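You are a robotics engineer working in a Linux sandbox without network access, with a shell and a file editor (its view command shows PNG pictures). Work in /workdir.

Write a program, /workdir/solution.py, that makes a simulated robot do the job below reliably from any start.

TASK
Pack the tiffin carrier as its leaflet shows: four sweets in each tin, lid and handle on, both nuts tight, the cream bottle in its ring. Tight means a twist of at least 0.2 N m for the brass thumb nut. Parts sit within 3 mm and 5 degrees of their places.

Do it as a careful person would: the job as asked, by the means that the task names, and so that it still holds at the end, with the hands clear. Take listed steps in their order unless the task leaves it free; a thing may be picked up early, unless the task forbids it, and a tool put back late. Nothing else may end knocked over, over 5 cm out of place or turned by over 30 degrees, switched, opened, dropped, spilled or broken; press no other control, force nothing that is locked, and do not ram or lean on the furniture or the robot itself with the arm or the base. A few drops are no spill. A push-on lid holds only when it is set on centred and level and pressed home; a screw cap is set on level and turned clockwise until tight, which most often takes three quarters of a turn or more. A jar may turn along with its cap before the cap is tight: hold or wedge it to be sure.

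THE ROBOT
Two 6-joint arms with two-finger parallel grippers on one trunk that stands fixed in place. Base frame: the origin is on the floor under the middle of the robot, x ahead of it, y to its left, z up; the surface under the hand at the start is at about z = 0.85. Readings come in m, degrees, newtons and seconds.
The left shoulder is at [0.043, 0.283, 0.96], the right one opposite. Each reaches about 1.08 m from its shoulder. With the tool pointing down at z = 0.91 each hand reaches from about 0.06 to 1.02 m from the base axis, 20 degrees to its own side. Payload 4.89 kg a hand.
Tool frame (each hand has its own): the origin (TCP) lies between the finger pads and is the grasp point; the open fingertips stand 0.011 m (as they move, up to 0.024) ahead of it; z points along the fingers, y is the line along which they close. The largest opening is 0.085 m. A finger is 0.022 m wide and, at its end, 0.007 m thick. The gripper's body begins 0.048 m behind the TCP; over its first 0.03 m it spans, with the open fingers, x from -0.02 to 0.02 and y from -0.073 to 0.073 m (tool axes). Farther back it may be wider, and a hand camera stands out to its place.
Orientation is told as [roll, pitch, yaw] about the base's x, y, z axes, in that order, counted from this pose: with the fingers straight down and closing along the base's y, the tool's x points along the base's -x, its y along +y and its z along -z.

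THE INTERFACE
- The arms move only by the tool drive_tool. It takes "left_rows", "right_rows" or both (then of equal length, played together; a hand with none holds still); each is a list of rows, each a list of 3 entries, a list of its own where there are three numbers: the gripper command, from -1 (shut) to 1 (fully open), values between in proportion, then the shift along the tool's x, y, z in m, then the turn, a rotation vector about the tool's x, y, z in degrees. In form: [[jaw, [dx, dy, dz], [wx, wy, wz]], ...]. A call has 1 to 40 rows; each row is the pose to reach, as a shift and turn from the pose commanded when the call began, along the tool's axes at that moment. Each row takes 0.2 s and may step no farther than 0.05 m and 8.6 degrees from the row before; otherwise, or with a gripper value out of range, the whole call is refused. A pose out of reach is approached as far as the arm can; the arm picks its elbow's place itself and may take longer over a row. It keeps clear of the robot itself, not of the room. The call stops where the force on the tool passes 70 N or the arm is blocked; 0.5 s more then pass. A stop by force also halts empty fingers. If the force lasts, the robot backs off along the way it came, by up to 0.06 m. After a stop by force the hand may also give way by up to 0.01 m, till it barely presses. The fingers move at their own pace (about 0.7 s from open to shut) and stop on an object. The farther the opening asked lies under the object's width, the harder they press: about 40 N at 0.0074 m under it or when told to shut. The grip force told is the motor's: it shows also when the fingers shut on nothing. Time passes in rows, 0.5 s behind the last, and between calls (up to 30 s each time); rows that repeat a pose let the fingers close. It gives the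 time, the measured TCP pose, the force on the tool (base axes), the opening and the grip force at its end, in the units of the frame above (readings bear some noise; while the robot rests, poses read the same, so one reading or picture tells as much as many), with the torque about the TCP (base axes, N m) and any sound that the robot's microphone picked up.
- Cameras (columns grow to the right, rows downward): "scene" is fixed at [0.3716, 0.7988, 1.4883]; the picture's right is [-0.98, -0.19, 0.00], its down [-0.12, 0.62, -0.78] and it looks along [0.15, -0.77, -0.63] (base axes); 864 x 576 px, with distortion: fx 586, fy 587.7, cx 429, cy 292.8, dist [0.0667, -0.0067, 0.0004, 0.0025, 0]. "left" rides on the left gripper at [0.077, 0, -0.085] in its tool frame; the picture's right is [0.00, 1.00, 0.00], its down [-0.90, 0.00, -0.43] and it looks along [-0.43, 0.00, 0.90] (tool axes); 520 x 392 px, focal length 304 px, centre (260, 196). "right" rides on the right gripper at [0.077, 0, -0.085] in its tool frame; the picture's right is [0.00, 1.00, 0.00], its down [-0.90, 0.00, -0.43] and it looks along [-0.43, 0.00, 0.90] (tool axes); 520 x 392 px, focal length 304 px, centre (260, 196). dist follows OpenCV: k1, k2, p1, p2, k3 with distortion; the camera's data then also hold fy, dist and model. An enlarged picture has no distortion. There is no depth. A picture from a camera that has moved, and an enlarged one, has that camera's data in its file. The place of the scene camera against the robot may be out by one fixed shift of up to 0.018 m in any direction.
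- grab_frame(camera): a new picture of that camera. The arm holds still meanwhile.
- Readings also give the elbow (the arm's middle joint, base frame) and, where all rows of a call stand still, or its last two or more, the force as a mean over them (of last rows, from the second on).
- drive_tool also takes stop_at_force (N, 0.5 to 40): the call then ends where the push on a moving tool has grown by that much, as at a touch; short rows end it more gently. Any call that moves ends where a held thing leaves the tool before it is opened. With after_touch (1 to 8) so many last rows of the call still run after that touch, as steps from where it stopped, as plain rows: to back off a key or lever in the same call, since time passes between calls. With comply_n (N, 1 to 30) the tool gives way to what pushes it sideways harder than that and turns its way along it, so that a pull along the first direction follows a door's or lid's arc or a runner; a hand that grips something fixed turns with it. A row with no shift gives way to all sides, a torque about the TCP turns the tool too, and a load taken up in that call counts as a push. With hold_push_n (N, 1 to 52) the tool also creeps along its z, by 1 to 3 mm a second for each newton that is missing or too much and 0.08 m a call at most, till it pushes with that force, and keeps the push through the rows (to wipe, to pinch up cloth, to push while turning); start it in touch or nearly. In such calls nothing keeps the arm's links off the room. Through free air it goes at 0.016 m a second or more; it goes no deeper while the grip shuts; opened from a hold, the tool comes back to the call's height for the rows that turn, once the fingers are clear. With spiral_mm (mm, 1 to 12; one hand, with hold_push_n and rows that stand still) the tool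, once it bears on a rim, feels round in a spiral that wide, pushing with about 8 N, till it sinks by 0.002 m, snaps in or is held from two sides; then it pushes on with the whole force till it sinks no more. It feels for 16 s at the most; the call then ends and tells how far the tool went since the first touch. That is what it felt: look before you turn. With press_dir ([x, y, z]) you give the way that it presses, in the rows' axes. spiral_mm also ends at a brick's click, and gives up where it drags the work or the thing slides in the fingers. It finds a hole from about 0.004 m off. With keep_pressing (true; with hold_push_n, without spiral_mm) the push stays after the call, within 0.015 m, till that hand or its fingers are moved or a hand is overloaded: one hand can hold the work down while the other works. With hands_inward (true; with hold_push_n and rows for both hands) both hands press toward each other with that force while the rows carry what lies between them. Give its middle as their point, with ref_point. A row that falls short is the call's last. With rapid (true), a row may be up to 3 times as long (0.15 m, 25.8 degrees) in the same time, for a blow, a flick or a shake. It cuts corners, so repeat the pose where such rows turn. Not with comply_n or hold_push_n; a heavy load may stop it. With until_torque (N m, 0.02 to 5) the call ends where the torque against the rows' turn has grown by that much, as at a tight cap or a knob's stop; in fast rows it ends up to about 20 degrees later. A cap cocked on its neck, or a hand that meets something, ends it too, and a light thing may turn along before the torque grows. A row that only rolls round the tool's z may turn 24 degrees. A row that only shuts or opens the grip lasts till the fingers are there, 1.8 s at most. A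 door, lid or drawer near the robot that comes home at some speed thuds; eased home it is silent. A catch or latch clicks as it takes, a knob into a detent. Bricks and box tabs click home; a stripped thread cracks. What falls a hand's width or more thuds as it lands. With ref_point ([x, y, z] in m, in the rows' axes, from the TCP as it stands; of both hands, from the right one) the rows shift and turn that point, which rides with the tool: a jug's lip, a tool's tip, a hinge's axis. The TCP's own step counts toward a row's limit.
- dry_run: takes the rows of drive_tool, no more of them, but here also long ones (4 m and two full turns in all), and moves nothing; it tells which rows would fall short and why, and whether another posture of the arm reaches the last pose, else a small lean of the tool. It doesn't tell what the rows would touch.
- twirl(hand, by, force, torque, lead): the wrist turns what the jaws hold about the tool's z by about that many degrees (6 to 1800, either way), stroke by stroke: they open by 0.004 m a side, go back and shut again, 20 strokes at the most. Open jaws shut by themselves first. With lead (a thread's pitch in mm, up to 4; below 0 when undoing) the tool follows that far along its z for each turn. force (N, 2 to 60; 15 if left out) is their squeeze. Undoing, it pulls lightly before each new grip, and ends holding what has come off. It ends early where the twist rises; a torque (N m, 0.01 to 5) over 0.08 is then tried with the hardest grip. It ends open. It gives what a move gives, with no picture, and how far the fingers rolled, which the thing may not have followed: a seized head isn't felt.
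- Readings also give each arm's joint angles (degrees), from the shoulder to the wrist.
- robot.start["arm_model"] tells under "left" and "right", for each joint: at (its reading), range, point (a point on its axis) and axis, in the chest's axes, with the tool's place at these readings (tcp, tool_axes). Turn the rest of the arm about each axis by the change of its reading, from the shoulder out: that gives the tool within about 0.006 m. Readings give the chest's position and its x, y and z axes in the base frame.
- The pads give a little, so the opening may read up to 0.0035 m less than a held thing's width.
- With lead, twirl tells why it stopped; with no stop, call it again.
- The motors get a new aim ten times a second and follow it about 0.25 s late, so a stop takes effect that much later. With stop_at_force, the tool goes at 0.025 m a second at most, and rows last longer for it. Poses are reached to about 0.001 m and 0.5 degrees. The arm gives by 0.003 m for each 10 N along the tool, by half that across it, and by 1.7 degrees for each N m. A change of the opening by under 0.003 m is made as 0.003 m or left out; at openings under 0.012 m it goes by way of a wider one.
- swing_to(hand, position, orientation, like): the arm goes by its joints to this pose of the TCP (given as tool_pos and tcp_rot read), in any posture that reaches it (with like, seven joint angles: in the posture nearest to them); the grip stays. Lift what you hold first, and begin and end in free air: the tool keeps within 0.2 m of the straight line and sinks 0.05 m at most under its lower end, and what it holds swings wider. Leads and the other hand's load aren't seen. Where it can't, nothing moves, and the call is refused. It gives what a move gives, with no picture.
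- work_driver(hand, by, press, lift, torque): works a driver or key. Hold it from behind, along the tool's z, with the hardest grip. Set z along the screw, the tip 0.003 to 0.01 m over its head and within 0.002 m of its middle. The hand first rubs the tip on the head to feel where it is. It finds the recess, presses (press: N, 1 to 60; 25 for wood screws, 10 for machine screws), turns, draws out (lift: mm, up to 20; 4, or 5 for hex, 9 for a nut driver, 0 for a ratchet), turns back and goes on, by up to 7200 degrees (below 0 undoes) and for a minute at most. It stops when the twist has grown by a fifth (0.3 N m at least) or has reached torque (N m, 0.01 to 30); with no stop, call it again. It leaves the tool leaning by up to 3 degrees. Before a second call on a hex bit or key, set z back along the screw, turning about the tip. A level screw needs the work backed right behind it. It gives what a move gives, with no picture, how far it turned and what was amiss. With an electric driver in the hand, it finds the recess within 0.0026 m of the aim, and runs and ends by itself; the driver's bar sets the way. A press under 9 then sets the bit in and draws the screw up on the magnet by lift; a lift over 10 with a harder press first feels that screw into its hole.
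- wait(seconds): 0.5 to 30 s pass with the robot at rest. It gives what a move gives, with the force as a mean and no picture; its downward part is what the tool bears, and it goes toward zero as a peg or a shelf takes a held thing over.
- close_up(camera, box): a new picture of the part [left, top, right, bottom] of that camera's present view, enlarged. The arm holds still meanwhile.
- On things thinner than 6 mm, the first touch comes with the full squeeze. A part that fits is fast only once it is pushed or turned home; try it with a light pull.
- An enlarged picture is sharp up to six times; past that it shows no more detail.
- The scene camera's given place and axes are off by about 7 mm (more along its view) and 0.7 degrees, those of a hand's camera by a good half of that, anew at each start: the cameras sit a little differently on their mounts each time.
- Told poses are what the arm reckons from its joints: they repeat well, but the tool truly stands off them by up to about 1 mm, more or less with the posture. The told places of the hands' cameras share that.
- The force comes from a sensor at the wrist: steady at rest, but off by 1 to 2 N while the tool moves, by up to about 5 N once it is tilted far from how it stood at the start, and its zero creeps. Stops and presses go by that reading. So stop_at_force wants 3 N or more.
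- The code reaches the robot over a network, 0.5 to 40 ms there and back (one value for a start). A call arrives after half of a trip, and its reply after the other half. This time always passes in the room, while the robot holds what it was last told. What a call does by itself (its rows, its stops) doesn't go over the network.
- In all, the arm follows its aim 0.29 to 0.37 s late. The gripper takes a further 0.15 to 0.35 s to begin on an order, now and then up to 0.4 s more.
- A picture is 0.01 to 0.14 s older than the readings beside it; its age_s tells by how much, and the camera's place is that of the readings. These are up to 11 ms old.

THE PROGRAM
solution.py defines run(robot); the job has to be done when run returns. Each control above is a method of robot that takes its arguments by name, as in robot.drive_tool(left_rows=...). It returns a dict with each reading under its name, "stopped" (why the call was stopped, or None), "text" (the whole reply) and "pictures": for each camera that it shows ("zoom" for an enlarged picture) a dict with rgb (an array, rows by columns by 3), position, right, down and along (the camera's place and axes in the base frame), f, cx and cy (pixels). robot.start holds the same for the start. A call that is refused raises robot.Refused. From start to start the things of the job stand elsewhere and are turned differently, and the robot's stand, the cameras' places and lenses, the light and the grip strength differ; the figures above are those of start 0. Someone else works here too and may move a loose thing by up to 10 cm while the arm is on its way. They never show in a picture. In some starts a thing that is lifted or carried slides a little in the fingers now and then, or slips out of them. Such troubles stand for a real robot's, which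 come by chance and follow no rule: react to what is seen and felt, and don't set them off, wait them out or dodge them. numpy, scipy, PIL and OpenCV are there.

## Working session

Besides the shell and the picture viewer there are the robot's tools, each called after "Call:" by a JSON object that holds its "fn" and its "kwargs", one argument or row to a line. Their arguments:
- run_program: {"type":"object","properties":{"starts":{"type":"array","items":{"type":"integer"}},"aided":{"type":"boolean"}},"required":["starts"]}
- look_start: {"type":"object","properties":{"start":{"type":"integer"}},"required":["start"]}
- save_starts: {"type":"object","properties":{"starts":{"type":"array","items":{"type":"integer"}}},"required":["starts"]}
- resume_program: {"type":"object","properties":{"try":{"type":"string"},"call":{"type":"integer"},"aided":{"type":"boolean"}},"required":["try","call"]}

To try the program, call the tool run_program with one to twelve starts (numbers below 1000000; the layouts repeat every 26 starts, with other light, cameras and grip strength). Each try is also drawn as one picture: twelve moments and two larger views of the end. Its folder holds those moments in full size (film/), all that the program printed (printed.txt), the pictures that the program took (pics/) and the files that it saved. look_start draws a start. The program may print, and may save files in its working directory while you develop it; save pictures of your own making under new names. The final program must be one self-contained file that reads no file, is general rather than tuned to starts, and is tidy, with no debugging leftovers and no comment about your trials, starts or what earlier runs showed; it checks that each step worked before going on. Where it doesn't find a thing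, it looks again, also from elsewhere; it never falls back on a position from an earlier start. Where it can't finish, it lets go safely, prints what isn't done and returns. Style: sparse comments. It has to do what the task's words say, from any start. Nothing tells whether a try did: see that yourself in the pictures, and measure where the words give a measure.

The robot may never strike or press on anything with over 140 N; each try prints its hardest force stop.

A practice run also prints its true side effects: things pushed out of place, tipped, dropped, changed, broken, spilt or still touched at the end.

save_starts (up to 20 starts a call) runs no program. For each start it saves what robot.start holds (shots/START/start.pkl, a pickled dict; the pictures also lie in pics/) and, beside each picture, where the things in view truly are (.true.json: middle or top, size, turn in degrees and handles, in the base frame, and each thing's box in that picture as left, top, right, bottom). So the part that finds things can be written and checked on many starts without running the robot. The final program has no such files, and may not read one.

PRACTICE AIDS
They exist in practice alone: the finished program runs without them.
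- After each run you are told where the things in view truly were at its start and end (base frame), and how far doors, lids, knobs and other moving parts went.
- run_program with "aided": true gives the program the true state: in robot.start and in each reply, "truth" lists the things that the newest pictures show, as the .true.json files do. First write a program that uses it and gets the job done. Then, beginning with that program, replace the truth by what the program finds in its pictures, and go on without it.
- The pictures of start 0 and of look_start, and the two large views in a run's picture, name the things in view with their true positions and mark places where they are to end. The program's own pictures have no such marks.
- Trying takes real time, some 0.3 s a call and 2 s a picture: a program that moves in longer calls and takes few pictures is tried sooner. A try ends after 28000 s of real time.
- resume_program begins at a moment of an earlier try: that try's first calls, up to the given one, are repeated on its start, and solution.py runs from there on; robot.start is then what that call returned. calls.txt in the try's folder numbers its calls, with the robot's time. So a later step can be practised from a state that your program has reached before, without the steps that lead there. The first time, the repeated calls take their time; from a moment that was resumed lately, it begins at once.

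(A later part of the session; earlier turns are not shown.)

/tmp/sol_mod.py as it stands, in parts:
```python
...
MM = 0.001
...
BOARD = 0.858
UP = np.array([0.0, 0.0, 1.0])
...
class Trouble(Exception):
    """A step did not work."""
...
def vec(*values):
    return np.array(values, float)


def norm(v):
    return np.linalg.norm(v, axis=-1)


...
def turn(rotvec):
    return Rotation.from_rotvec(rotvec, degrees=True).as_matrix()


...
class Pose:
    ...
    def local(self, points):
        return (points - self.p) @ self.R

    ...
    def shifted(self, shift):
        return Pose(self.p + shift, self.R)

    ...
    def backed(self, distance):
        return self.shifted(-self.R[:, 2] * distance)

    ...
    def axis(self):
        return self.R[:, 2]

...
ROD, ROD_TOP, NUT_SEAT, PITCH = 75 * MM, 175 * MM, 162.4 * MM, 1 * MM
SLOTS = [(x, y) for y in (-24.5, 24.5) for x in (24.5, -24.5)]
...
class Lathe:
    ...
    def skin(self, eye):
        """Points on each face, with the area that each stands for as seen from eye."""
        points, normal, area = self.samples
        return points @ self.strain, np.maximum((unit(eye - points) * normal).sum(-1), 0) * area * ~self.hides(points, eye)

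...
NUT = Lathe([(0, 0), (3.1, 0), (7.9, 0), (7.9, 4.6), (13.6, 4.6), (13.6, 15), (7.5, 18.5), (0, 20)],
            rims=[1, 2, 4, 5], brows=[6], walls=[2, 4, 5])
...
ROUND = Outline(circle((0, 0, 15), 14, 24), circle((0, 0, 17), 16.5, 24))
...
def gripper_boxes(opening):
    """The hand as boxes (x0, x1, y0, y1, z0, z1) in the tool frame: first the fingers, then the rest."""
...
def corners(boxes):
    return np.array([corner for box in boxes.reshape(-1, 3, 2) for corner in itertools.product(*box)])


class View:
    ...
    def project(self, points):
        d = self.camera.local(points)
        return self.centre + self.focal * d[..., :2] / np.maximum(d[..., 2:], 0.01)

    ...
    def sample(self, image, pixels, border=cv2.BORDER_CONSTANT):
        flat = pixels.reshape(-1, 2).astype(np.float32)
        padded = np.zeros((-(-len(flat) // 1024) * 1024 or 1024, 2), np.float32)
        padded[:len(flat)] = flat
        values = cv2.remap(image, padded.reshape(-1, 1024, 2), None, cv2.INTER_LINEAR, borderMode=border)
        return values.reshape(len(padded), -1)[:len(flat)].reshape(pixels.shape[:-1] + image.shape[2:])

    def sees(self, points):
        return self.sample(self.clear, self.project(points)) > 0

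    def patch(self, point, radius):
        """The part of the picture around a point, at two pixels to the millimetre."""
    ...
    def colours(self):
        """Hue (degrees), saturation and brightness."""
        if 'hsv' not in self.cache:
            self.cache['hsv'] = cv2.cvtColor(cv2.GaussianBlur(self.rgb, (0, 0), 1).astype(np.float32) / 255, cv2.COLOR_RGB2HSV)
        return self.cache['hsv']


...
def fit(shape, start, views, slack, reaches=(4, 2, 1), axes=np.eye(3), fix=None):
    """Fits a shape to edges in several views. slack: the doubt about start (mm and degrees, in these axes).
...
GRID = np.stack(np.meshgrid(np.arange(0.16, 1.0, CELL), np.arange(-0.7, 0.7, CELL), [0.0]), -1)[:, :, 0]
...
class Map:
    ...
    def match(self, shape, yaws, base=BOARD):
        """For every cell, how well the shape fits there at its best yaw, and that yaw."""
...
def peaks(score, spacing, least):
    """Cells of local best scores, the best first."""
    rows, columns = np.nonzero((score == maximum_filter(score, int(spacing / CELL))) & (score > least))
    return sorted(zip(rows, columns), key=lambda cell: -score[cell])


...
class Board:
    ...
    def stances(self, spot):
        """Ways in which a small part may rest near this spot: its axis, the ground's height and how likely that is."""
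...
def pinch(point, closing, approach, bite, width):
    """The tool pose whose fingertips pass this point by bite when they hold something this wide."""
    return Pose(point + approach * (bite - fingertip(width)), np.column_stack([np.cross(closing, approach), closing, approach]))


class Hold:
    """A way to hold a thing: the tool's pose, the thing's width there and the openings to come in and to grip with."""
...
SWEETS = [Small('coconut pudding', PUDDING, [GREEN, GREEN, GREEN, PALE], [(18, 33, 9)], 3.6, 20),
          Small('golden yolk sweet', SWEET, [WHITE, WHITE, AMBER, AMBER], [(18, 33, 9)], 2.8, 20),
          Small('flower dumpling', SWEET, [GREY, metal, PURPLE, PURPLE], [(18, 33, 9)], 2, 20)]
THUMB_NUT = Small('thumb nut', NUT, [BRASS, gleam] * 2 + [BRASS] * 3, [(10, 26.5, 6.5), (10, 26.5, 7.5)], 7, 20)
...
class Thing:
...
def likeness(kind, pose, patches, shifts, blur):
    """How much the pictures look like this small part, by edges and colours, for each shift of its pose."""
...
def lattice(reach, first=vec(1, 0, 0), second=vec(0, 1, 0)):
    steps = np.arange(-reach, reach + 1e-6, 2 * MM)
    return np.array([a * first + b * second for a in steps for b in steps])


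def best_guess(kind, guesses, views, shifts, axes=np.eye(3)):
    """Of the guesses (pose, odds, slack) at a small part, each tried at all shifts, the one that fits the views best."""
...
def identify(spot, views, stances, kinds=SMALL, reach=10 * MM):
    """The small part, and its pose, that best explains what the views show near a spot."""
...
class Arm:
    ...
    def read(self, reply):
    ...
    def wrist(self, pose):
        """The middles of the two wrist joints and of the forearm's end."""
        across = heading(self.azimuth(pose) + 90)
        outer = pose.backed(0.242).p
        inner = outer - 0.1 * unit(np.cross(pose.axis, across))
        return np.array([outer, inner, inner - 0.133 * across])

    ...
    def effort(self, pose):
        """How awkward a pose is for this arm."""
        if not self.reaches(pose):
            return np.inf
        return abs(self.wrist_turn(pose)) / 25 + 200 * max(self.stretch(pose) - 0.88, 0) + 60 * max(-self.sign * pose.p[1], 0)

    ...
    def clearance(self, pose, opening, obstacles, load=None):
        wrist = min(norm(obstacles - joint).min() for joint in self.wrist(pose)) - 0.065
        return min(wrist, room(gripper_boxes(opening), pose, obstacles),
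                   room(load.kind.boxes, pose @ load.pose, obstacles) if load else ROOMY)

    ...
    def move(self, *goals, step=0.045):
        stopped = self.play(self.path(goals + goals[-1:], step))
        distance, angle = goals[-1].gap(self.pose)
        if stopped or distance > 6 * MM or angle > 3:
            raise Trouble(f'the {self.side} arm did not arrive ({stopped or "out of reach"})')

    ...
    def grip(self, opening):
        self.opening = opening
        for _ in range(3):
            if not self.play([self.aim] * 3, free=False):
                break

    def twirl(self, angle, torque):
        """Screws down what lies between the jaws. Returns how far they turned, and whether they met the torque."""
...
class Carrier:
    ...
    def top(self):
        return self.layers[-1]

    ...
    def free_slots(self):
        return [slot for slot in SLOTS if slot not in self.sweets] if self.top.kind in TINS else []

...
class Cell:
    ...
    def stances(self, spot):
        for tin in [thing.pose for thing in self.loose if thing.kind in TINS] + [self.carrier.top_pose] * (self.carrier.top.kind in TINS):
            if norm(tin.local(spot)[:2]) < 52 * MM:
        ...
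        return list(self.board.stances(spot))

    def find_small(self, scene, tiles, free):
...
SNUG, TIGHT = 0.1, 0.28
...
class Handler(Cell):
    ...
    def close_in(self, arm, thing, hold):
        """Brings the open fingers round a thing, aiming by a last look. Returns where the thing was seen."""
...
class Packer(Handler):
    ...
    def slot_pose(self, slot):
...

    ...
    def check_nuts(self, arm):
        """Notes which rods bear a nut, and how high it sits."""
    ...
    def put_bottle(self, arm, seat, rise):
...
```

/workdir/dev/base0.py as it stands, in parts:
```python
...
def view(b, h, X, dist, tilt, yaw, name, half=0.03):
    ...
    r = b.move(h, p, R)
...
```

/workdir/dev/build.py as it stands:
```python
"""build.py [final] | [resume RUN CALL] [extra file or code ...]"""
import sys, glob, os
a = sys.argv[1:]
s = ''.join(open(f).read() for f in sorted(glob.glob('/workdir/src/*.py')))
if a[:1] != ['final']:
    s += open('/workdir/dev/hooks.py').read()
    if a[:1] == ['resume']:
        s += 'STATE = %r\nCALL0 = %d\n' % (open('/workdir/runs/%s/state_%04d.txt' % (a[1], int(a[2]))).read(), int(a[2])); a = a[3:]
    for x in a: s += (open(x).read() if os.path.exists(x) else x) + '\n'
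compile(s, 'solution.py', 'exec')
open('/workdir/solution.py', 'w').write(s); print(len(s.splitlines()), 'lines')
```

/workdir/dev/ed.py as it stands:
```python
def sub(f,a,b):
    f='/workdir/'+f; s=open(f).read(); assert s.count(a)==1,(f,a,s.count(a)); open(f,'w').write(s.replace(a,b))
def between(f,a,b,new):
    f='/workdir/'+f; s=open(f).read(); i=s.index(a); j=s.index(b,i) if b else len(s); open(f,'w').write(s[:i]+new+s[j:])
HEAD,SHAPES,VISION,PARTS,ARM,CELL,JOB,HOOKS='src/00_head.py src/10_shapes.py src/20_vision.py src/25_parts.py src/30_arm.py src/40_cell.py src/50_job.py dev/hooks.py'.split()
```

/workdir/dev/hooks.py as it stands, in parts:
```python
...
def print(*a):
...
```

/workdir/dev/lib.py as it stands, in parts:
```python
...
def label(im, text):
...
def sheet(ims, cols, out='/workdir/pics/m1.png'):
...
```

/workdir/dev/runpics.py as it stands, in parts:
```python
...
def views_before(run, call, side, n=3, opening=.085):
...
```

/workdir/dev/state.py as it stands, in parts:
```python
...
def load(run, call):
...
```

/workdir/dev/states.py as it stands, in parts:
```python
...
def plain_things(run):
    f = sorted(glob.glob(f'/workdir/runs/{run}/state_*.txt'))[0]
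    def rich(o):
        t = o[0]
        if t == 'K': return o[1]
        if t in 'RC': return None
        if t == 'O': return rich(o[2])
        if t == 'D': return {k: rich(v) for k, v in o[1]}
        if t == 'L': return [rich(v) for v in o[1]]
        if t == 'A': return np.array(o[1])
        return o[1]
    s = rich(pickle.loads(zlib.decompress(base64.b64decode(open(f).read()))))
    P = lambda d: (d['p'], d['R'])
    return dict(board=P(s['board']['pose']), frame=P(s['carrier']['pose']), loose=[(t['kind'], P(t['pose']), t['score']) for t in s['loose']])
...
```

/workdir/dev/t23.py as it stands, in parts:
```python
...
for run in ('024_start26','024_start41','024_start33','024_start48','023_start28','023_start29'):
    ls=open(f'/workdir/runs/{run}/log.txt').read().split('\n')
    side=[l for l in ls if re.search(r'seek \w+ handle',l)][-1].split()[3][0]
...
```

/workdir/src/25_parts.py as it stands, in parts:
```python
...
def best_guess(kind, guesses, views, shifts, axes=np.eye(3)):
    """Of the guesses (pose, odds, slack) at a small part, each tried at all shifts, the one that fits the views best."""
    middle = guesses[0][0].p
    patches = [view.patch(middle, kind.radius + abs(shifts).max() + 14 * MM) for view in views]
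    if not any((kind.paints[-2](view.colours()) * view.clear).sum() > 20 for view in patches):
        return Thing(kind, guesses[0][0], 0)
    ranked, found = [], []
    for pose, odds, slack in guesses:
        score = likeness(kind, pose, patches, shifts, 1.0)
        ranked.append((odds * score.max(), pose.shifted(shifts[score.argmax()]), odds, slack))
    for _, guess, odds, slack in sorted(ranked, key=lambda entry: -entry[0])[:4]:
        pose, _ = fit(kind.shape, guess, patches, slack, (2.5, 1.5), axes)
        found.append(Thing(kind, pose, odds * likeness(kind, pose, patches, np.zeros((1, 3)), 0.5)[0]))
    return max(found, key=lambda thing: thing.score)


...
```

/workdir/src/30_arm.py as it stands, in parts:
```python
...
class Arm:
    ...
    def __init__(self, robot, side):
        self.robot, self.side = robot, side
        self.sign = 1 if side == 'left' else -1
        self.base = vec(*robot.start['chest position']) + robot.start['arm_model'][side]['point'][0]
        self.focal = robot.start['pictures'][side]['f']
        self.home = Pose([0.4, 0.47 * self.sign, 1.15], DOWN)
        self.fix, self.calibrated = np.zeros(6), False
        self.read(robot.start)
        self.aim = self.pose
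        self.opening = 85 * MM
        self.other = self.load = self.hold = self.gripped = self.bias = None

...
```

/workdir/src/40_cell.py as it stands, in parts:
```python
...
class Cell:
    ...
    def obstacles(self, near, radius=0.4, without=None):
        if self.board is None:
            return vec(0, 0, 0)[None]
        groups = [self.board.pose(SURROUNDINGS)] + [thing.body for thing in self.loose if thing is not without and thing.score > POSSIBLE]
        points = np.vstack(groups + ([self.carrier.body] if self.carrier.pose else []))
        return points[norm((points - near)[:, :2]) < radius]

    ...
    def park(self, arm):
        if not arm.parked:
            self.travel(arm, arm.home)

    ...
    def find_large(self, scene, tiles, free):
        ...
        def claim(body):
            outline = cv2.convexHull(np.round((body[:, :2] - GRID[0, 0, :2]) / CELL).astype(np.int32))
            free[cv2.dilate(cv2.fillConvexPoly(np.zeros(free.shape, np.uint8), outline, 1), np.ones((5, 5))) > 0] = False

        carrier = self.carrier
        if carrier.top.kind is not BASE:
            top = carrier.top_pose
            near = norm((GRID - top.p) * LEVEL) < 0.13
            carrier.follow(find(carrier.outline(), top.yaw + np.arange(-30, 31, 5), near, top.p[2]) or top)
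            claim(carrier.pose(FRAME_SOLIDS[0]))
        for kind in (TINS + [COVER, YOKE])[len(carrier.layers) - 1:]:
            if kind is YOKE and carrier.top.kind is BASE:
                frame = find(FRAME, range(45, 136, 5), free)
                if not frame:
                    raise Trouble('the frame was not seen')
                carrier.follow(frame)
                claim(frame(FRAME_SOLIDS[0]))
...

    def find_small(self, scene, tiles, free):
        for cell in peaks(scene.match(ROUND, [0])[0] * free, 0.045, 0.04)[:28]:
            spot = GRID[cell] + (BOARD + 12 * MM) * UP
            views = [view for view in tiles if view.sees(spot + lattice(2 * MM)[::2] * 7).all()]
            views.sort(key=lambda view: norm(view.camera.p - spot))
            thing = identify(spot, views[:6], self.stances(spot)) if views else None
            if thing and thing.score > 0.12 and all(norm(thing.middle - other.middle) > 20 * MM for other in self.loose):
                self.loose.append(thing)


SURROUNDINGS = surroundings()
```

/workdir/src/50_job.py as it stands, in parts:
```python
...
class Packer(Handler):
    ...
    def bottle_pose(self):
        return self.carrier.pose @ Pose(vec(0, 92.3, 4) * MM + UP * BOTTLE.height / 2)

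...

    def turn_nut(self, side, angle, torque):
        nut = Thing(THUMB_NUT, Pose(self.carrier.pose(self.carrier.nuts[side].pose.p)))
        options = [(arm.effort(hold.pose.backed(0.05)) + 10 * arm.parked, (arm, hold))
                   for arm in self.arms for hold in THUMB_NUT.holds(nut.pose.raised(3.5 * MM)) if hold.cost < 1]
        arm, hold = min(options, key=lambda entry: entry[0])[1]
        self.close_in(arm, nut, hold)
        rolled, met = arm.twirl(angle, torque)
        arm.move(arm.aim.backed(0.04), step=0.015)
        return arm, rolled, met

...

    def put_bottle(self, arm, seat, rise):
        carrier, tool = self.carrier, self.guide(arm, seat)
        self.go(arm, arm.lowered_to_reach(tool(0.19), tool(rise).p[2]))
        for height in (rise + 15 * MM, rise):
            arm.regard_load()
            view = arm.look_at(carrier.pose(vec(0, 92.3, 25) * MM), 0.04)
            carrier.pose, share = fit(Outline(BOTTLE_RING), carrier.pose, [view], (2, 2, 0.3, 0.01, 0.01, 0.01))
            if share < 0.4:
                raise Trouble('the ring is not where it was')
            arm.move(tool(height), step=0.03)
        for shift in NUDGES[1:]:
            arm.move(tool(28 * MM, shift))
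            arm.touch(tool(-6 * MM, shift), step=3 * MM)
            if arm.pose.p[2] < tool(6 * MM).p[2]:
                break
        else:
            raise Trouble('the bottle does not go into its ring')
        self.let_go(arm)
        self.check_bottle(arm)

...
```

```bash
cd /workdir/dev; python3 - <<'E'
from ed import *
sub(PARTS, '''    for _, guess, odds, slack in sorted(ranked, key=lambda entry: -entry[0])[:4]:
        pose, _ = fit(kind.shape, guess, patches, slack, (2.5, 1.5), axes)
        found.append(Thing(kind, pose, odds * likeness(kind, pose, patches, np.zeros((1, 3)), 0.5)[0]))
''', '''    ranked.sort(key=lambda entry: -entry[0])
    tried = collections.Counter()
    for score, guess, odds, slack in ranked:
        tried[round(guess.tilt)] += 1
        if not found or score > 0.65 * ranked[0][0] and tried[round(guess.tilt)] <= 2:
            pose, _ = fit(kind.shape, guess, patches, slack, (2.5, 1.5), axes)
            found.append(Thing(kind, pose, odds * likeness(kind, pose, patches, np.zeros((1, 3)), 0.5)[0]))
''')
between(CELL, "    def find_small(", "\n\nSURROUNDINGS", '''    def find_small(self, scene, tiles, free):
        found = []
        for cell in peaks(scene.match(ROUND, [0])[0] * free, 0.045, 0.04)[:28]:
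            spot = GRID[cell] + (BOARD + 12 * MM) * UP
            views = [view for view in tiles if view.sees(spot + lattice(2 * MM)[::2] * 7).all()]
            views.sort(key=lambda view: norm(view.camera.p - spot))
            if views:
                found.append(identify(spot, views[:6], self.stances(spot)))
        for thing in sorted(found, key=lambda thing: -thing.score):
            if thing.score > 0.12 and all(norm(thing.middle - other.middle) > 20 * MM for other in self.loose):
                self.loose.append(thing)
''')
sub(CELL, "top.yaw + np.arange(-30, 31, 5)", "top.yaw + np.arange(-40, 41, 5)")
sub(CELL, "        if not arm.parked:\n", "        if not arm.parked and not arm.steadying:\n")
sub(ARM, "        self.opening = 85 * MM\n", "        self.opening, self.steadying = 85 * MM, False\n")
sub(JOB, "vec(0, 92.3, 4) * MM", "vec(0, 92.3, 7.5) * MM")
between(JOB, "    def turn_nut(", "    def put_bottle(", '''    def close_in_on_nut(self, arm, side, lean):
        """Brings the open fingers round a nut on its rod, with the hand leaning outwards."""
        nut = Thing(THUMB_NUT, Pose(self.carrier.pose(self.carrier.nuts[side].pose.p)))
        across = self.carrier.pose.R[:, 1] * side
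        approach = turn(across * lean) @ -UP
        closings = [across] if lean else map(heading, range(0, 360, 10))
        holds = [Hold(pinch(nut.pose.p, closing, approach, (8 if lean else 3) * MM, 27 * MM), 27, 11, 0, 0) for closing in closings]
        self.close_in(arm, nut, min(holds, key=lambda hold: arm.effort(hold.pose.backed(0.05))))

    @contextlib.contextmanager
    def steadied(self, arm, side):
        """Keeps the carrier from turning, with the fingers loosely round one nut."""
        self.close_in_on_nut(arm, side, 45)
        arm.grip(30.5 * MM)
        arm.steadying = True
        try:
            yield
        finally:
            arm.steadying = False
            arm.grip(38 * MM)
            arm.move(arm.aim.backed(0.04), step=0.015)

    def turn_nut(self, side, torque):
        """Returns how far the nut turned, and whether it then resisted the torque."""
        arm = max(self.arms, key=lambda arm: arm.sign * side * self.carrier.pose.R[1, 0])
        with self.steadied(arm.other, -side):
            self.close_in_on_nut(arm, side, 0)
            outcome = arm.twirl(900, torque)
            arm.move(arm.aim.backed(0.04), step=0.015)
        self.check_nuts(arm)
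        return outcome

    def tighten_nuts(self):
        """Tightens the nuts in turn, gently at first, until neither gives any more."""
        carrier, firm = self.carrier, 0
        order = sorted(carrier.nuts, key=lambda side: -carrier.nuts[side].pose.p[2])
        for torque, side in zip([SNUG] * 2 + [TIGHT] * 6, itertools.cycle(order)):
            rolled, met = self.turn_nut(side, torque)
            firm = (firm * (rolled < 40) + 1) * (met and torque == TIGHT)
            if firm == 2 or carrier.bare_rods:
                break
        gaps = [nut.pose.p[2] - NUT.height / 2 - NUT_SEAT for nut in carrier.nuts.values()]
        carrier.tight = firm == len(gaps) == 2 and max(gaps) < 2.5 * MM and carrier.top.pose.tilt < 2.5
        if not carrier.tight:
            raise Trouble('the nuts are not tight')

''')
E
export OMP_NUM_THREADS=1 OPENBLAS_NUM_THREADS=1
cat > t31.py <<'E'
from runpics import *
from state import load, show
p = load('026_start56', 367)
th = [t for t in p.loose if t.kind is THUMB_NUT][0]
t0 = time.process_time()
f = identify(th.pose.p, views_before('026_start56', 384, 'r', 3), p.stances(th.pose.p), reach=12 * MM); print(f.kind.name, f.pose.p, f.pose.tilt, f.score, time.process_time() - t0)
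for run, call in (('026_start58', 568), ('026_start64', 398)):
  p = load(run, call)
  for dx, dy in ((0, 0), (.09, .05), (.09, -.08), (-.08, -.05), (-.08, .06)):
    for a in p.arms: a.steadying = False
    c0 = p.carrier.pose; p.carrier.pose = c0.shifted(vec(dx, dy, 0)); out = []
    for side in (1, -1):
        arm = max(p.arms, key=lambda arm: arm.sign * side * p.carrier.pose.R[1, 0]); H = {}
        p.close_in = lambda a, nut, hold: H.__setitem__(a.side, hold)
        p.close_in_on_nut(arm.other, -side, 45); p.close_in_on_nut(arm, side, 0)
        h, t = H[arm.other.side], H[arm.side]
        pts = np.vstack([h.pose(corners(gripper_boxes(.038))), arm.other.wrist(h.pose)])
        d = min(norm(a - b) for a in arm.wrist(t.pose) for b in arm.other.wrist(h.pose))
        out.append('%s axis %s camx %s eff %.1f/%.1f clr %.1f rad %.0f wrists %.0f' % (arm.other.side, h.pose.axis.round(1), h.pose.R[:, 0].round(1), arm.other.effort(h.pose), arm.effort(t.pose), 1e3 * arm.other.clearance(h.pose, .038, p.carrier.body), 1e3 * norm((pts - t.pose.p)[:, :2]).min(), d * 1e3))
    print(p.carrier.pose.p, *out, sep='\n   '); p.carrier.pose = c0
E
python3 t31.py
```

```text
thumb nut [0.37 0.03 0.86] 85.78205445969351 0.3817785071021575 0.597750731
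[ 0.66 -0.03  0.86]
   right axis [-0.   0.7 -0.7] camx [-0.   0.7  0.7] eff 3.6/0.1 clr 5.4 rad 139 wrists 319
   left axis [ 0.  -0.7 -0.7] camx [ 0.  -0.7  0.7] eff 4.8/0.1 clr 5.4 rad 139 wrists 319
[0.75 0.02 0.86]
   right axis [-0.   0.7 -0.7] camx [-0.   0.7  0.7] eff 3.8/3.3 clr 5.4 rad 139 wrists 307
   left axis [ 0.  -0.7 -0.7] camx [ 0.  -0.7  0.7] eff 4.5/8.2 clr 5.4 rad 139 wrists 302
[ 0.75 -0.11  0.86]
   right axis [-0.   0.7 -0.7] camx [-0.   0.7  0.7] eff 3.3/20.9 clr 5.4 rad 139 wrists 305
   left axis [ 0.  -0.7 -0.7] camx [ 0.  -0.7  0.7] eff 6.1/0.1 clr 5.4 rad 139 wrists 311
[ 0.58 -0.08  0.86]
   right axis [-0.   0.7 -0.7] camx [-0.   0.7  0.7] eff 3.4/0.0 clr 5.4 rad 139 wrists 330
   left axis [ 0.  -0.7 -0.7] camx [ 0.  -0.7  0.7] eff 5.1/0.2 clr 5.4 rad 139 wrists 336
[0.58 0.03 0.86]
   right axis [-0.   0.7 -0.7] camx [-0.   0.7  0.7] eff 3.9/0.1 clr 5.4 rad 139 wrists 336
   left axis [ 0.  -0.7 -0.7] camx [ 0.  -0.7  0.7] eff 4.7/0.2 clr 5.4 rad 139 wrists 320
[ 0.56 -0.02  0.86]
   right axis [ 0.   0.7 -0.7] camx [0.  0.7 0.7] eff 3.7/0.1 clr 5.4 rad 138 wrists 337
   left axis [-0.  -0.7 -0.7] camx [-0.  -0.7  0.7] eff 5.0/0.0 clr 5.4 rad 138 wrists 334
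[0.65 0.03 0.86]
   right axis [ 0.   0.7 -0.7] camx [0.  0.7 0.7] eff 3.8/0.0 clr 5.4 rad 138 wrists 322
   left axis [-0.  -0.7 -0.7] camx [-0.  -0.7  0.7] eff 4.6/0.1 clr 5.4 rad 138 wrists 310
[ 0.65 -0.1   0.86]
   right axis [ 0.   0.7 -0.7] camx [0.  0.7 0.7] eff 3.3/1.7 clr 5.4 rad 138 wrists 317
   left axis [-0.  -0.7 -0.7] camx [-0.  -0.7  0.7] eff 5.9/0.0 clr 5.4 rad 138 wrists 324
[ 0.48 -0.07  0.86]
   right axis [ 0.   0.7 -0.7] camx [0.  0.7 0.7] eff 3.4/0.1 clr 5.4 rad 138 wrists 341
   left axis [-0.  -0.7 -0.7] camx [-0.  -0.7  0.7] eff 5.4/0.1 clr 5.4 rad 138 wrists 341
[0.48 0.04 0.86]
   right axis [ 0.   0.7 -0.7] camx [0.  0.7 0.7] eff 4.0/0.0 clr 5.4 rad 138 wrists 341
   left axis [-0.  -0.7 -0.7] camx [-0.  -0.7  0.7] eff 4.9/0.1 clr 5.4 rad 138 wrists 332
```

```bash
cd /workdir
python3 dev/build.py 'MAX_TROUBLES=4'
```

```text
1960 lines
```

Call:
{"fn": "run_program", "kwargs": {
  "starts": [65,66,69,70,73,75]
}}

```text
start 65: the program ran to its end; ended at 1524 s after 1040 calls; force stops 0; side effects: none; picture: runs/027_start65/film.png
truly, at the start (base frame, m): tiffin frame middle [0.541, 0.08, 0.945], turned -90.0 degrees; green tiffin tin middle [0.58, 0.41, 0.882], turned 0.0 degrees; coconut pudding middle [0.542, -0.332, 0.864], turned -171.0 degrees; coconut pudding middle [0.517, -0.197, 0.868], turned 107.0 degrees; coconut pudding middle [0.517, -0.131, 0.868], turned 124.0 degrees; coconut pudding middle [0.328, 0.01, 0.864], turned -166.0 degrees; yellow tiffin tin middle [0.57, 0.255, 0.882], turned 0.0 degrees; golden yolk sweet middle [0.651, -0.285, 0.871], turned 99.0 degrees; golden yolk sweet middle [0.581, -0.197, 0.871], turned 107.0 degrees; golden yolk sweet middle [0.581, -0.131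, 0.871], turned 124.0 degrees; golden yolk sweet middle [0.581, -0.065, 0.871], turned 141.0 degrees; pink tiffin tin middle [0.398, -0.306, 0.882], turned -73.0 degrees; flower dumpling middle [0.522, -0.27, 0.871], turned 59.0 degrees; flower dumpling middle [0.709, -0.22, 0.863], turned -129.0 degrees; flower dumpling middle [0.638, -0.106, 0.871], turned 19.0 degrees; flower dumpling middle [0.684, -0.024, 0.867], turned -86.0 degrees
truly, at the end (base frame, m): tiffin frame middle [0.542, 0.081, 0.945], turned -94.0 degrees; green tiffin tin middle [0.566, 0.079, 0.888], turned -94.0 degrees; coconut pudding middle [0.542, -0.333, 0.864], turned -169.0 degrees; yellow tiffin tin middle [0.566, 0.08, 0.932], turned -94.0 degrees; pink tiffin tin middle [0.566, 0.079, 0.976], turned 87.0 degrees; blue tiffin lid middle [0.566, 0.08, 1.004], turned -93.0 degrees; tiffin handle middle [0.565, 0.079, 1.033], turned 87.0 degrees; little cream bottle middle [0.473, 0.085, 0.901], turned -68.0 degrees; brass thumb nut middle [0.57, 0.154, 1.03], turned 20.0 degrees; brass thumb nut middle [0.561, 0.004, 1.03], turned -24.0 degrees; cookie can lid middle [0.615, 0.535, 0.852], turned 90.0 degrees; empty cookie can middle [0.62, 0.64, 0.9], turned 90.0 degrees; wafer rolls bag middle [0.669, -0.389, 0.863]; cookie can lid middle [0.62, 0.75, 0.952], turned 90.0 degrees; cashew cookie middle [0.62, 0.75, 0.893], turned 90.0 degrees; full cookie can middle [0.62, 0.75, 0.9], turned 90.0 degrees
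Looking again: the coconut pudding is no longer there
The carrier is packed.

start 66: the program ran to its end; ended at 1677 s after 1220 calls; force stops 0; side effects: none; picture: runs/027_start66/film.png
truly, at the start (base frame, m): tiffin frame middle [0.641, 0.08, 0.945], turned -90.0 degrees; green tiffin tin middle [0.685, 0.467, 0.882], turned 154.0 degrees; coconut pudding middle [0.432, -0.067, 0.865], turned -40.0 degrees; coconut pudding middle [0.622, -0.332, 0.864], turned -43.0 degrees; coconut pudding middle [0.601, -0.183, 0.868], turned -41.0 degrees; coconut pudding middle [0.531, -0.118, 0.868], turned -64.0 degrees; yellow tiffin tin middle [0.67, 0.255, 0.882], turned 0.0 degrees; golden yolk sweet middle [0.617, -0.257, 0.871], turned -107.0 degrees; golden yolk sweet middle [0.681, -0.197, 0.871], turned 107.0 degrees; golden yolk sweet middle [0.681, -0.131, 0.871], turned 124.0 degrees; golden yolk sweet middle [0.681, -0.065, 0.871], turned 141.0 degrees; pink tiffin tin middle [0.491, -0.244, 0.882], turned -85.0 degrees; flower dumpling middle [0.73, -0.249, 0.871], turned 173.0 degrees; flower dumpling middle [0.815, -0.202, 0.863], turned -11.0 degrees; flower dumpling middle [0.745, -0.131, 0.871], turned 124.0 degrees; flower dumpling middle [0.782, -0.027, 0.867], turned 54.0 degrees
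truly, at the end (base frame, m): tiffin frame middle [0.64, 0.079, 0.945], turned -91.0 degrees; green tiffin tin middle [0.663, 0.078, 0.888], turned -91.0 degrees; yellow tiffin tin middle [0.665, 0.079, 0.932], turned -92.0 degrees; pink tiffin tin middle [0.665, 0.078, 0.976], turned -91.0 degrees; blue tiffin lid middle [0.664, 0.079, 1.004], turned 89.0 degrees; tiffin handle middle [0.664, 0.078, 1.033], turned -91.0 degrees; little cream bottle middle [0.573, 0.08, 0.901], turned -170.0 degrees; brass thumb nut middle [0.662, 0.003, 1.03], turned -48.0 degrees; brass thumb nut middle [0.666, 0.153, 1.03], turned -164.0 degrees; cookie can lid middle [0.715, 0.535, 0.852], turned 90.0 degrees; empty cookie can middle [0.72, 0.64, 0.9], turned 90.0 degrees
Looking again: the coconut pudding is no longer there
Looking again: the next part was not found where it can be taken
The carrier is packed.

start 69: the program ran to its end; ended at 1425 s after 967 calls; force stops 0; side effects: none; picture: runs/027_start69/film.png
truly, at the start (base frame, m): tiffin frame middle [0.541, -0.12, 0.945], turned -90.0 degrees; green tiffin tin middle [0.609, 0.272, 0.882], turned -165.0 degrees; coconut pudding middle [0.503, -0.48, 0.868], turned 165.0 degrees; coconut pudding middle [0.444, -0.294, 0.868], turned 96.0 degrees; coconut pudding middle [0.377, -0.261, 0.868], turned -84.0 degrees; coconut pudding middle [0.507, -0.262, 0.868], turned 74.0 degrees; yellow tiffin tin middle [0.57, 0.055, 0.882], turned 0.0 degrees; golden yolk sweet middle [0.581, -0.463, 0.871], turned 90.0 degrees; golden yolk sweet middle [0.581, -0.397, 0.871], turned 107.0 degrees; golden yolk sweet middle [0.58, -0.316, 0.871], turned -141.0 degrees; golden yolk sweet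 middle [0.578, -0.25, 0.871], turned -85.0 degrees; pink tiffin tin middle [0.408, -0.435, 0.882], turned -90.0 degrees; flower dumpling middle [0.645, -0.463, 0.871], turned 90.0 degrees; flower dumpling middle [0.719, -0.411, 0.863], turned 113.0 degrees; flower dumpling middle [0.667, -0.352, 0.871], turned 72.0 degrees; flower dumpling middle [0.663, -0.212, 0.871], turned 178.0 degrees
truly, at the end (base frame, m): tiffin frame middle [0.542, -0.12, 0.945], turned -91.0 degrees; green tiffin tin middle [0.566, -0.12, 0.888], turned 90.0 degrees; coconut pudding middle [0.377, -0.261, 0.868], turned -84.0 degrees; yellow tiffin tin middle [0.567, -0.12, 0.932], turned 89.0 degrees; pink tiffin tin middle [0.566, -0.121, 0.976], turned 90.0 degrees; blue tiffin lid middle [0.567, -0.121, 1.004], turned 89.0 degrees; tiffin handle middle [0.566, -0.121, 1.033], turned -91.0 degrees; little cream bottle middle [0.474, -0.119, 0.901], turned -102.0 degrees; brass thumb nut middle [0.565, -0.195, 1.03], turned -114.0 degrees; brass thumb nut middle [0.567, -0.045, 1.03], turned 127.0 degrees; cookie can lid middle [0.62, 0.55, 0.952], turned 90.0 degrees; empty cookie can middle [0.62, 0.44, 0.9], turned 90.0 degrees; cashew cookie middle [0.62, 0.55, 0.893], turned 90.0 degrees; full cookie can middle [0.62, 0.55, 0.9], turned 90.0 degrees; cashew cookie middle [0.62, 0.55, 0.884], turned 90.0 degrees; cashew cookie middle [0.62, 0.55, 0.875], turned 90.0 degrees
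Looking again: the coconut pudding is no longer there
The carrier is packed.

start 70: the program ran to its end; ended at 1600 s after 1178 calls; force stops 0; side effects: none; picture: runs/027_start70/film.png
truly, at the start (base frame, m): tiffin frame middle [0.545, -0.12, 0.945], turned -91.0 degrees; green tiffin tin middle [0.629, 0.277, 0.882], turned -96.0 degrees; coconut pudding middle [0.521, -0.389, 0.868], turned -25.0 degrees; coconut pudding middle [0.553, -0.517, 0.868], turned -162.0 degrees; coconut pudding middle [0.518, -0.331, 0.868], turned 123.0 degrees; coconut pudding middle [0.519, -0.265, 0.868], turned 140.0 degrees; yellow tiffin tin middle [0.577, 0.054, 0.882], turned -1.0 degrees; golden yolk sweet middle [0.58, -0.464, 0.871], turned 89.0 degrees; golden yolk sweet middle [0.64, -0.408, 0.871], turned 52.0 degrees; golden yolk sweet middle [0.582, -0.332, 0.871], turned 123.0 degrees; golden yolk sweet middle [0.583, -0.266, 0.871], turned 140.0 degrees; pink tiffin tin middle [0.407, -0.433, 0.882], turned -91.0 degrees; flower dumpling middle [0.644, -0.465, 0.871], turned 89.0 degrees; flower dumpling middle [0.718, -0.375, 0.863], turned 25.0 degrees; flower dumpling middle [0.645, -0.307, 0.871], turned 50.0 degrees; flower dumpling middle [0.668, -0.223, 0.871], turned -38.0 degrees
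truly, at the end (base frame, m): tiffin frame middle [0.545, -0.117, 0.945], turned -93.0 degrees; green tiffin tin middle [0.568, -0.118, 0.888], turned -94.0 degrees; coconut pudding middle [0.546, -0.091, 0.882], turned 124.0 degrees; coconut pudding middle [0.518, -0.331, 0.868], turned 123.0 degrees; yellow tiffin tin middle [0.569, -0.12, 0.932], turned 86.0 degrees; pink tiffin tin middle [0.569, -0.119, 0.976], turned 86.0 degrees; blue tiffin lid middle [0.569, -0.119, 1.004], turned -94.0 degrees; tiffin handle middle [0.568, -0.12, 1.033], turned -93.0 degrees; little cream bottle middle [0.477, -0.112, 0.901], turned -43.0 degrees; brass thumb nut middle [0.573, -0.044, 1.03], turned 24.0 degrees; brass thumb nut middle [0.564, -0.194, 1.03], turned -36.0 degrees; cookie can lid middle [0.62, 0.55, 0.952], turned 90.0 degrees; empty cookie can middle [0.62, 0.44, 0.9], turned 90.0 degrees; cashew cookie middle [0.62, 0.55, 0.893], turned 90.0 degrees; full cookie can middle [0.62, 0.55, 0.9], turned 90.0 degrees; cashew cookie middle [0.62, 0.55, 0.884], turned 90.0 degrees
Looking again: the thumb nut is no longer there
Looking again: the next part was not found where it can be taken
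The carrier is packed.

start 73: the program ran to its end; ended at 1721 s after 1368 calls; force stops 0; side effects: none; picture: runs/027_start73/film.png
truly, at the start (base frame, m): tiffin frame middle [0.591, -0.02, 0.945], turned -90.0 degrees; green tiffin tin middle [0.688, 0.382, 0.882], turned -97.0 degrees; coconut pudding middle [0.587, -0.358, 0.868], turned 180.0 degrees; coconut pudding middle [0.567, -0.297, 0.868], turned 107.0 degrees; coconut pudding middle [0.542, -0.2, 0.868], turned -112.0 degrees; coconut pudding middle [0.524, -0.143, 0.868], turned 13.0 degrees; yellow tiffin tin middle [0.62, 0.155, 0.882], turned 0.0 degrees; golden yolk sweet middle [0.483, -0.209, 0.871], turned -32.0 degrees; golden yolk sweet middle [0.631, -0.297, 0.871], turned 107.0 degrees; golden yolk sweet middle [0.631, -0.231, 0.871], turned 124.0 degrees; golden yolk sweet middle [0.631, -0.165, 0.871], turned 141.0 degrees; pink tiffin tin middle [0.458, -0.335, 0.882], turned -90.0 degrees; flower dumpling middle [0.671, -0.356, 0.871], turned 36.0 degrees; flower dumpling middle [0.695, -0.297, 0.871], turned 107.0 degrees; flower dumpling middle [0.695, -0.231, 0.871], turned 124.0 degrees; flower dumpling middle [0.695, -0.165, 0.871], turned 141.0 degrees
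truly, at the end (base frame, m): tiffin frame middle [0.59, -0.021, 0.945], turned -93.0 degrees; green tiffin tin middle [0.615, -0.022, 0.888], turned -93.0 degrees; coconut pudding middle [0.587, -0.358, 0.868], turned 180.0 degrees; yellow tiffin tin middle [0.614, -0.023, 0.932], turned -93.0 degrees; pink tiffin tin middle [0.615, -0.022, 0.976], turned 87.0 degrees; blue tiffin lid middle [0.614, -0.023, 1.004], turned 88.0 degrees; tiffin handle middle [0.614, -0.023, 1.033], turned -92.0 degrees; little cream bottle middle [0.522, -0.018, 0.901], turned 60.0 degrees; brass thumb nut middle [0.618, 0.052, 1.03], turned -161.0 degrees; brass thumb nut middle [0.611, -0.097, 1.03], turned -89.0 degrees; cookie can lid middle [0.67, 0.65, 0.952], turned 90.0 degrees; empty cookie can middle [0.67, 0.54, 0.9], turned 90.0 degrees; cookie can lid middle [0.665, 0.435, 0.852], turned 90.0 degrees; cashew cookie middle [0.67, 0.65, 0.893], turned 90.0 degrees; full cookie can middle [0.67, 0.65, 0.9], turned 90.0 degrees; cashew cookie middle [0.67, 0.65, 0.884], turned 90.0 degrees
Looking again: the left arm did not arrive (stopped in row 4 (left hand): the held thing left the tool; the commanded pose is now the measured one)
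Looking again: the right arm did not arrive (stopped in row 1 (right hand): the held thing left the tool; the commanded pose is now the measured one)
Looking again: the carrier is not where it was
Looking again: the nut does not go on the rod
The carrier is packed.

start 75: the program ran to its end; ended at 1458 s after 1004 calls; force stops 0; side effects: none; picture: runs/027_start75/film.png
truly, at the start (base frame, m): tiffin frame middle [0.691, -0.02, 0.945], turned -90.0 degrees; green tiffin tin middle [0.776, 0.368, 0.882], turned 142.0 degrees; coconut pudding middle [0.709, -0.419, 0.868], turned 163.0 degrees; coconut pudding middle [0.654, -0.397, 0.868], turned 85.0 degrees; coconut pudding middle [0.493, -0.217, 0.868], turned -171.0 degrees; coconut pudding middle [0.563, -0.005, 0.868], turned 80.0 degrees; yellow tiffin tin middle [0.72, 0.155, 0.882], turned 0.0 degrees; golden yolk sweet middle [0.731, -0.363, 0.871], turned 90.0 degrees; golden yolk sweet middle [0.731, -0.297, 0.871], turned 107.0 degrees; golden yolk sweet middle [0.731, -0.231, 0.871], turned 124.0 degrees; golden yolk sweet middle [0.731, -0.165, 0.871], turned 141.0 degrees; pink tiffin tin middle [0.558, -0.335, 0.882], turned -90.0 degrees; flower dumpling middle [0.798, -0.402, 0.871], turned -152.0 degrees; flower dumpling middle [0.795, -0.297, 0.871], turned 107.0 degrees; flower dumpling middle [0.795, -0.231, 0.871], turned 124.0 degrees; flower dumpling middle [0.831, -0.17, 0.867], turned -82.0 degrees
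truly, at the end (base frame, m): tiffin frame middle [0.69, -0.02, 0.945], turned -90.0 degrees; green tiffin tin middle [0.714, -0.02, 0.888], turned 90.0 degrees; coconut pudding middle [0.654, -0.397, 0.868], turned 85.0 degrees; yellow tiffin tin middle [0.714, -0.019, 0.932], turned 90.0 degrees; pink tiffin tin middle [0.715, -0.019, 0.976], turned 90.0 degrees; blue tiffin lid middle [0.714, -0.02, 1.004], turned 90.0 degrees; tiffin handle middle [0.714, -0.02, 1.033], turned -90.0 degrees; little cream bottle middle [0.623, -0.019, 0.901], turned 55.0 degrees; brass thumb nut middle [0.714, 0.055, 1.03], turned -175.0 degrees; brass thumb nut middle [0.714, -0.095, 1.03], turned -15.0 degrees
Looking again: the flower dumpling is no longer there
The carrier is packed.
```

View /workdir/runs/027_start69/film.png

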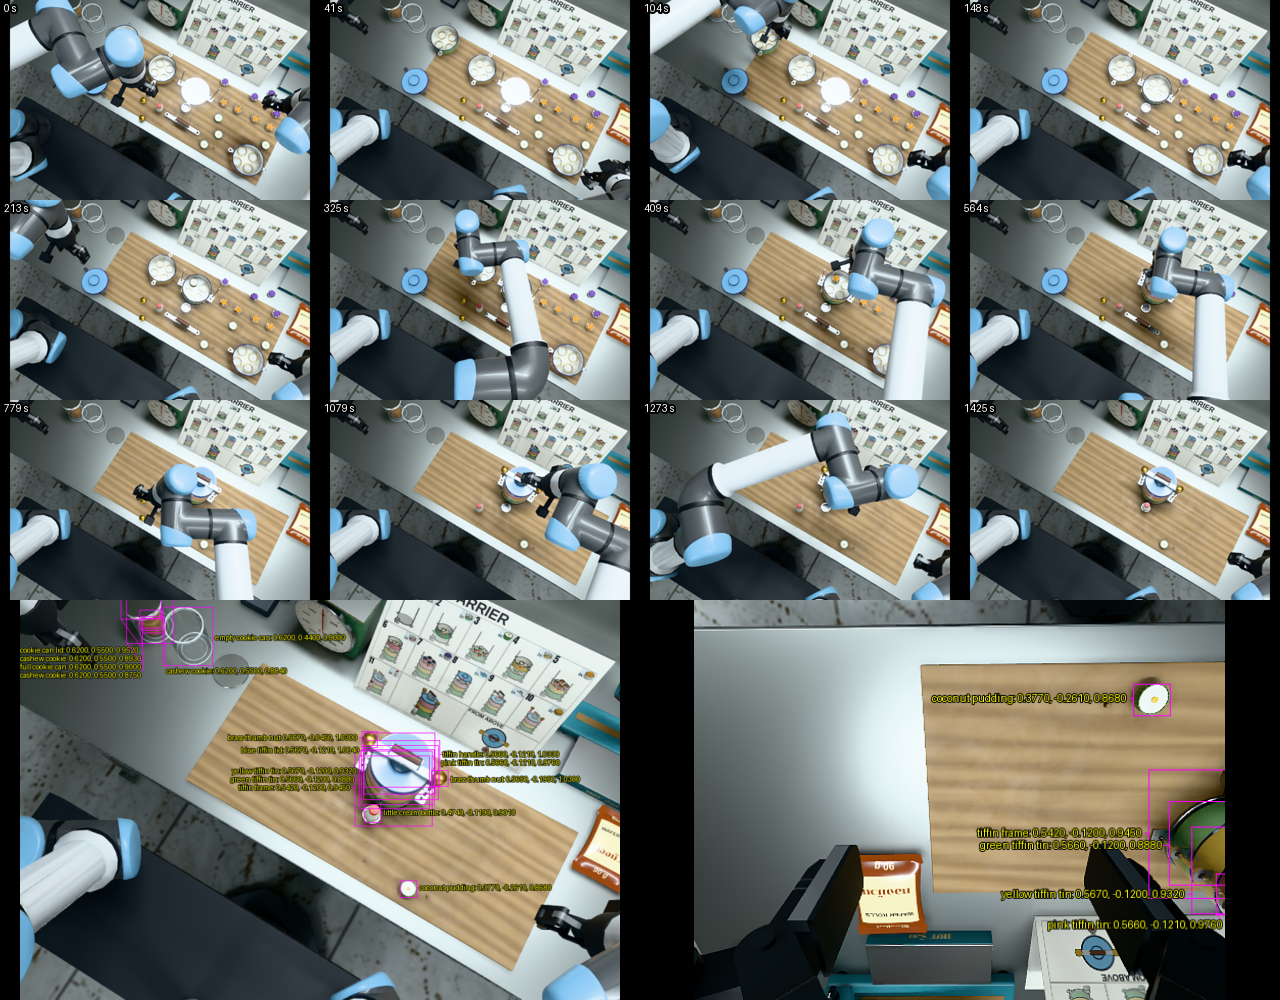

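```bash
cd /workdir; python3 dev/lg.py 027_start69 | cut -c1-220; ls runs/027_start69 | grep -v '^ov_\|^state'; ls runs/027_start69/film | tr '\n' ' '
```

```text
d
   133 survey coc 59 58 56 53 | gol 50 47 41 36 22/90 20/92 | flo 57 48 46 44 | thu 66 52 | cre 59 30/91 | gre 100 | yel 100 | pin 100 | lid 100/7 | han 100
133/65s green : i0.90 l(610,273 t0) g4.0/20.6 T5.6 L[0.9 0.1 0.2]t0.2 0.95
167/143s coconu: icoc.53 r(444,-294 t0) g30.0/1.4 .75 .72 .61 .56 c2.3/1 c4.8/1 c3.4/2 c2.7/1
198/181s coconu: icoc.59 r(507,-262 t0)
   206 TROUBLE -> the coconut pudding is no longer there
   299 survey coc 62 58 55 | gol 54 49 49 41 | flo 58 50 47 41 | thu 61 52 | cre 63 26/84 | yel 100 | pin 100 | lid 100/7 | han 100
299/213s coconu: icoc.56 r(508,-329 t0) g30.4/1.0 .68 .64 .43 .46 c2.1/1 c0.4/3 c3.7/2 c2.7/1
328/277s coconu: icoc.55 r(504,-480 t0) g30.4/1.2 .24 .60 .52 .46 c2.3/1 c0.4/2 c0.6/3 c2.6/1
355/312s yellow: i0.97 r(570,55 t0) g4.0/20.9 T5.9 L[ 0.3 -0.7  0.3]t0.1 0.96
388/356s golden: igol.46 r(581,-462 t0) g32.8/4.8 .63 .58 .51 .53 c0.6/2
416/390s golden: igol.48 r(581,-396 t0) g32.8/3.8 .60 .51 .56 .48 c0.4/2 c1.0/1
444/422s golden: igol.46 r(580,-316 t0) g32.4/3.8 .44 .51 .50 .36 c0.4/2 c0.4/3 c0.5/2
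472/455s golden: igol.49 r(578,-250 t0) g32.8/4.4 .58 .57 .45 .37 c0.3/2 c0.2/3 c0.6/3 c1.8/3
500/492s pink t: i0.95 r(408,-435 t0) g4.0/20.4 T5.9 L[-0.6 -1.3  0.6]t0.2 0.92
539/539s flower: iflo.64 r(645,-462 t0) g31.2/1.1 .63 .59 .50 .54 c1.3/2
568/575s flower: iflo.49 r(667,-352 t0) g31.6/1.0 .59 .55 .43 .46 c1.5/2 c0.4/3
595/609s flower: iflo.37 r(719,-411 t0) g31.2/0.7 .47 .66 .52 .48 c1.1/1 c0.2/2 c0.1/5
623/643s flower: iflo.48 r(663,-212 t0) g31.6/0.4 .51 .52 .56 .44 c1.2/2 c0.2/1 c0.1/3 c0.4/5
652/680s lid: i0.82 l(378,291 t7) g50.0/21.2 T5.6 L[ 0.8 -0.5  0.5]t0.5 0.67
694/725s handle: i0.90 r(407,-139 t0) g15.6/19.6 T5.8 L[ 0.  -1.1  0.6]t0.3 0.86
733/770s thumb : ithu.64 r(411,57 t0) g26.0/19.0 .46 .47 .38 .34 T4.8
   762 twirl 1700 0.1 rolled 1080.0 strokes 7 None []
   763 twirl 620.0 0.1 rolled 620.0 strokes 5 None []
     z173.4s.54 z172.5s.00
771/924s thumb : ithu.57 r(341,21 t0) g26.4/18.8 .46 .43 .38 .39 T4.3
   817 twirl 1700 0.1 rolled 1100.0 strokes 7 None []
   818 twirl 600.0 0.1 rolled 600.0 strokes 5 None []
     z173.5s.55 z173.5s.49
826/1082s cream :
   835 twirl 900 0.1 rolled 442.0 strokes 5 MET []
     z172.2s.50 z173.8s.53
   856 twirl 900 0.1 rolled 398.0 strokes 5 MET []
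     z172.3s.52 z172.7s.51
   875 twirl 900 0.28 rolled 61.0 strokes 2 MET []
     z172.2s.52 z173.2s.58
   896 twirl 900 0.28 rolled 198.0 strokes 4 MET []
     z172.2s.52 z172.3s.50
   915 twirl 900 0.28 rolled 9.0 strokes 2 MET []
     z172.2s.54 z173.0s.57
927/1377s cream : icre.65 r(415,-22 t0) g20.8/17.5 .71 .72 .71 .58 T5.8 z44.7s.53
   967 NOTE The carrier is packed.
   967 END
calls.txt
film
film.png
log.txt
pics
printed.txt
solution.py
00_0s.png 01_41s.png 02_104s.png 03_148s.png 04_213s.png 05_325s.png 06_409s.png 07_564s.png 08_779s.png 09_1079s.png 10_1273s.png 11_1425s.png 
```

```bash
cd /workdir/dev; export OMP_NUM_THREADS=1 OPENBLAS_NUM_THREADS=1
cat > t32.py <<'E'
from runpics import *
from state import load
out = []
for s in (65, 66, 69, 70, 73, 75):
    run = f'027_start{s}'; log = open(f'/workdir/runs/{run}/log.txt', errors='replace').read()
    calls = sorted(int(f[-8:-4]) for f in glob.glob(f'/workdir/runs/{run}/state_*.txt'))
    checks = sorted({int(m[1]) for m in re.finditer(r'\[(\d+) \d+\]  guess check_sweets', log)})
    filled = {}
    for c in checks:
        before = max(k for k in calls if k < c); p0 = load(run, before); p = load(run, min(k for k in calls if k >= c))
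        if c not in calls: print('skip', s, c); continue
        side = re.findall(r'\[(\d+) \d+\] seek (.)', log); side = [x for k, x in side if int(k) < c][-1]
        kind = p0.carrier.filling; filled.setdefault(kind.name, set()).add(p0.carrier.free_slots[0])
        views = views_before(run, c, side, 2)
        for slot in SLOTS:
            seat = p.slot_pose(slot)
            found = best_guess(kind, [(seat, 1, (2, 2, 1.5, 5, 5, 0.1))], views, lattice(4 * MM))
            patches = [v.patch(seat.p, .035) for v in views]
            sh = []
            for k, test in enumerate(kind.paints):
                num = den = 0
                for v in patches:
                    pts, area = kind.shape.skin(found.pose.local(v.camera.p))
                    num += area[k] @ v.sample(test(v.colours()).astype(np.float32), v.project(found.pose(pts[k]))); den += area[k].sum()
                sh.append(num / (den + 1e-9))
            out.append((kind.name, slot in filled[kind.name], found.score, norm(found.pose.p - seat.p) * 1e3, found.pose.tilt, *sh, patches[0].rgb, patches[1].rgb))
pickle.dump(out, open('rings.pkl', 'wb'))
for k in SWEETS:
    for f in (True, False):
        a = np.array([o[2:9] for o in out if o[0] == k.name and o[1] == f]); print(k.name, f, len(a)); print(np.percentile(a, [0, 50, 100], axis=0)[:, [0,1,2,4,5,6]])
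pud = [o for o in out if o[0] == SWEETS[0].name]
sheet([label(np.hstack(o[-2:]), '%s %.2f' % (o[1], o[2])) for o in pud[::3][:20]], 5)
E
python3 t32.py
```

```text
coconut pudding True 40
[[0.44 0.35 0.76 0.01 0.   0.99]
 [0.53 1.5  1.96 0.65 0.27 1.  ]
 [0.65 2.28 4.84 1.   0.55 1.  ]]
coconut pudding False 36
[[0.3  2.13 0.42 0.   0.   0.9 ]
 [0.36 3.38 1.47 0.   0.   1.  ]
 [0.48 5.21 3.06 0.   0.03 1.  ]]
golden yolk sweet True 60
[[0.36 0.51 0.16 0.   0.32 1.  ]
 [0.47 1.25 2.25 0.36 0.54 1.  ]
 [0.55 2.4  3.86 0.89 0.74 1.  ]]
golden yolk sweet False 36
[[0.08 1.72 0.83 0.02 0.04 0.  ]
 [0.1  3.35 2.41 0.71 0.18 0.  ]
 [0.17 5.48 5.63 1.   0.26 0.18]]
flower dumpling True 60
[[0.38 0.45 0.41 0.   0.27 1.  ]
 [0.52 1.25 2.3  0.83 0.56 1.  ]
 [0.59 2.73 5.25 1.   0.75 1.  ]]
flower dumpling False 36
[[0.   0.   0.13 0.77 0.   0.  ]
 [0.08 3.98 2.02 1.   0.   0.  ]
 [0.15 5.3  3.79 1.   0.   0.  ]]
```

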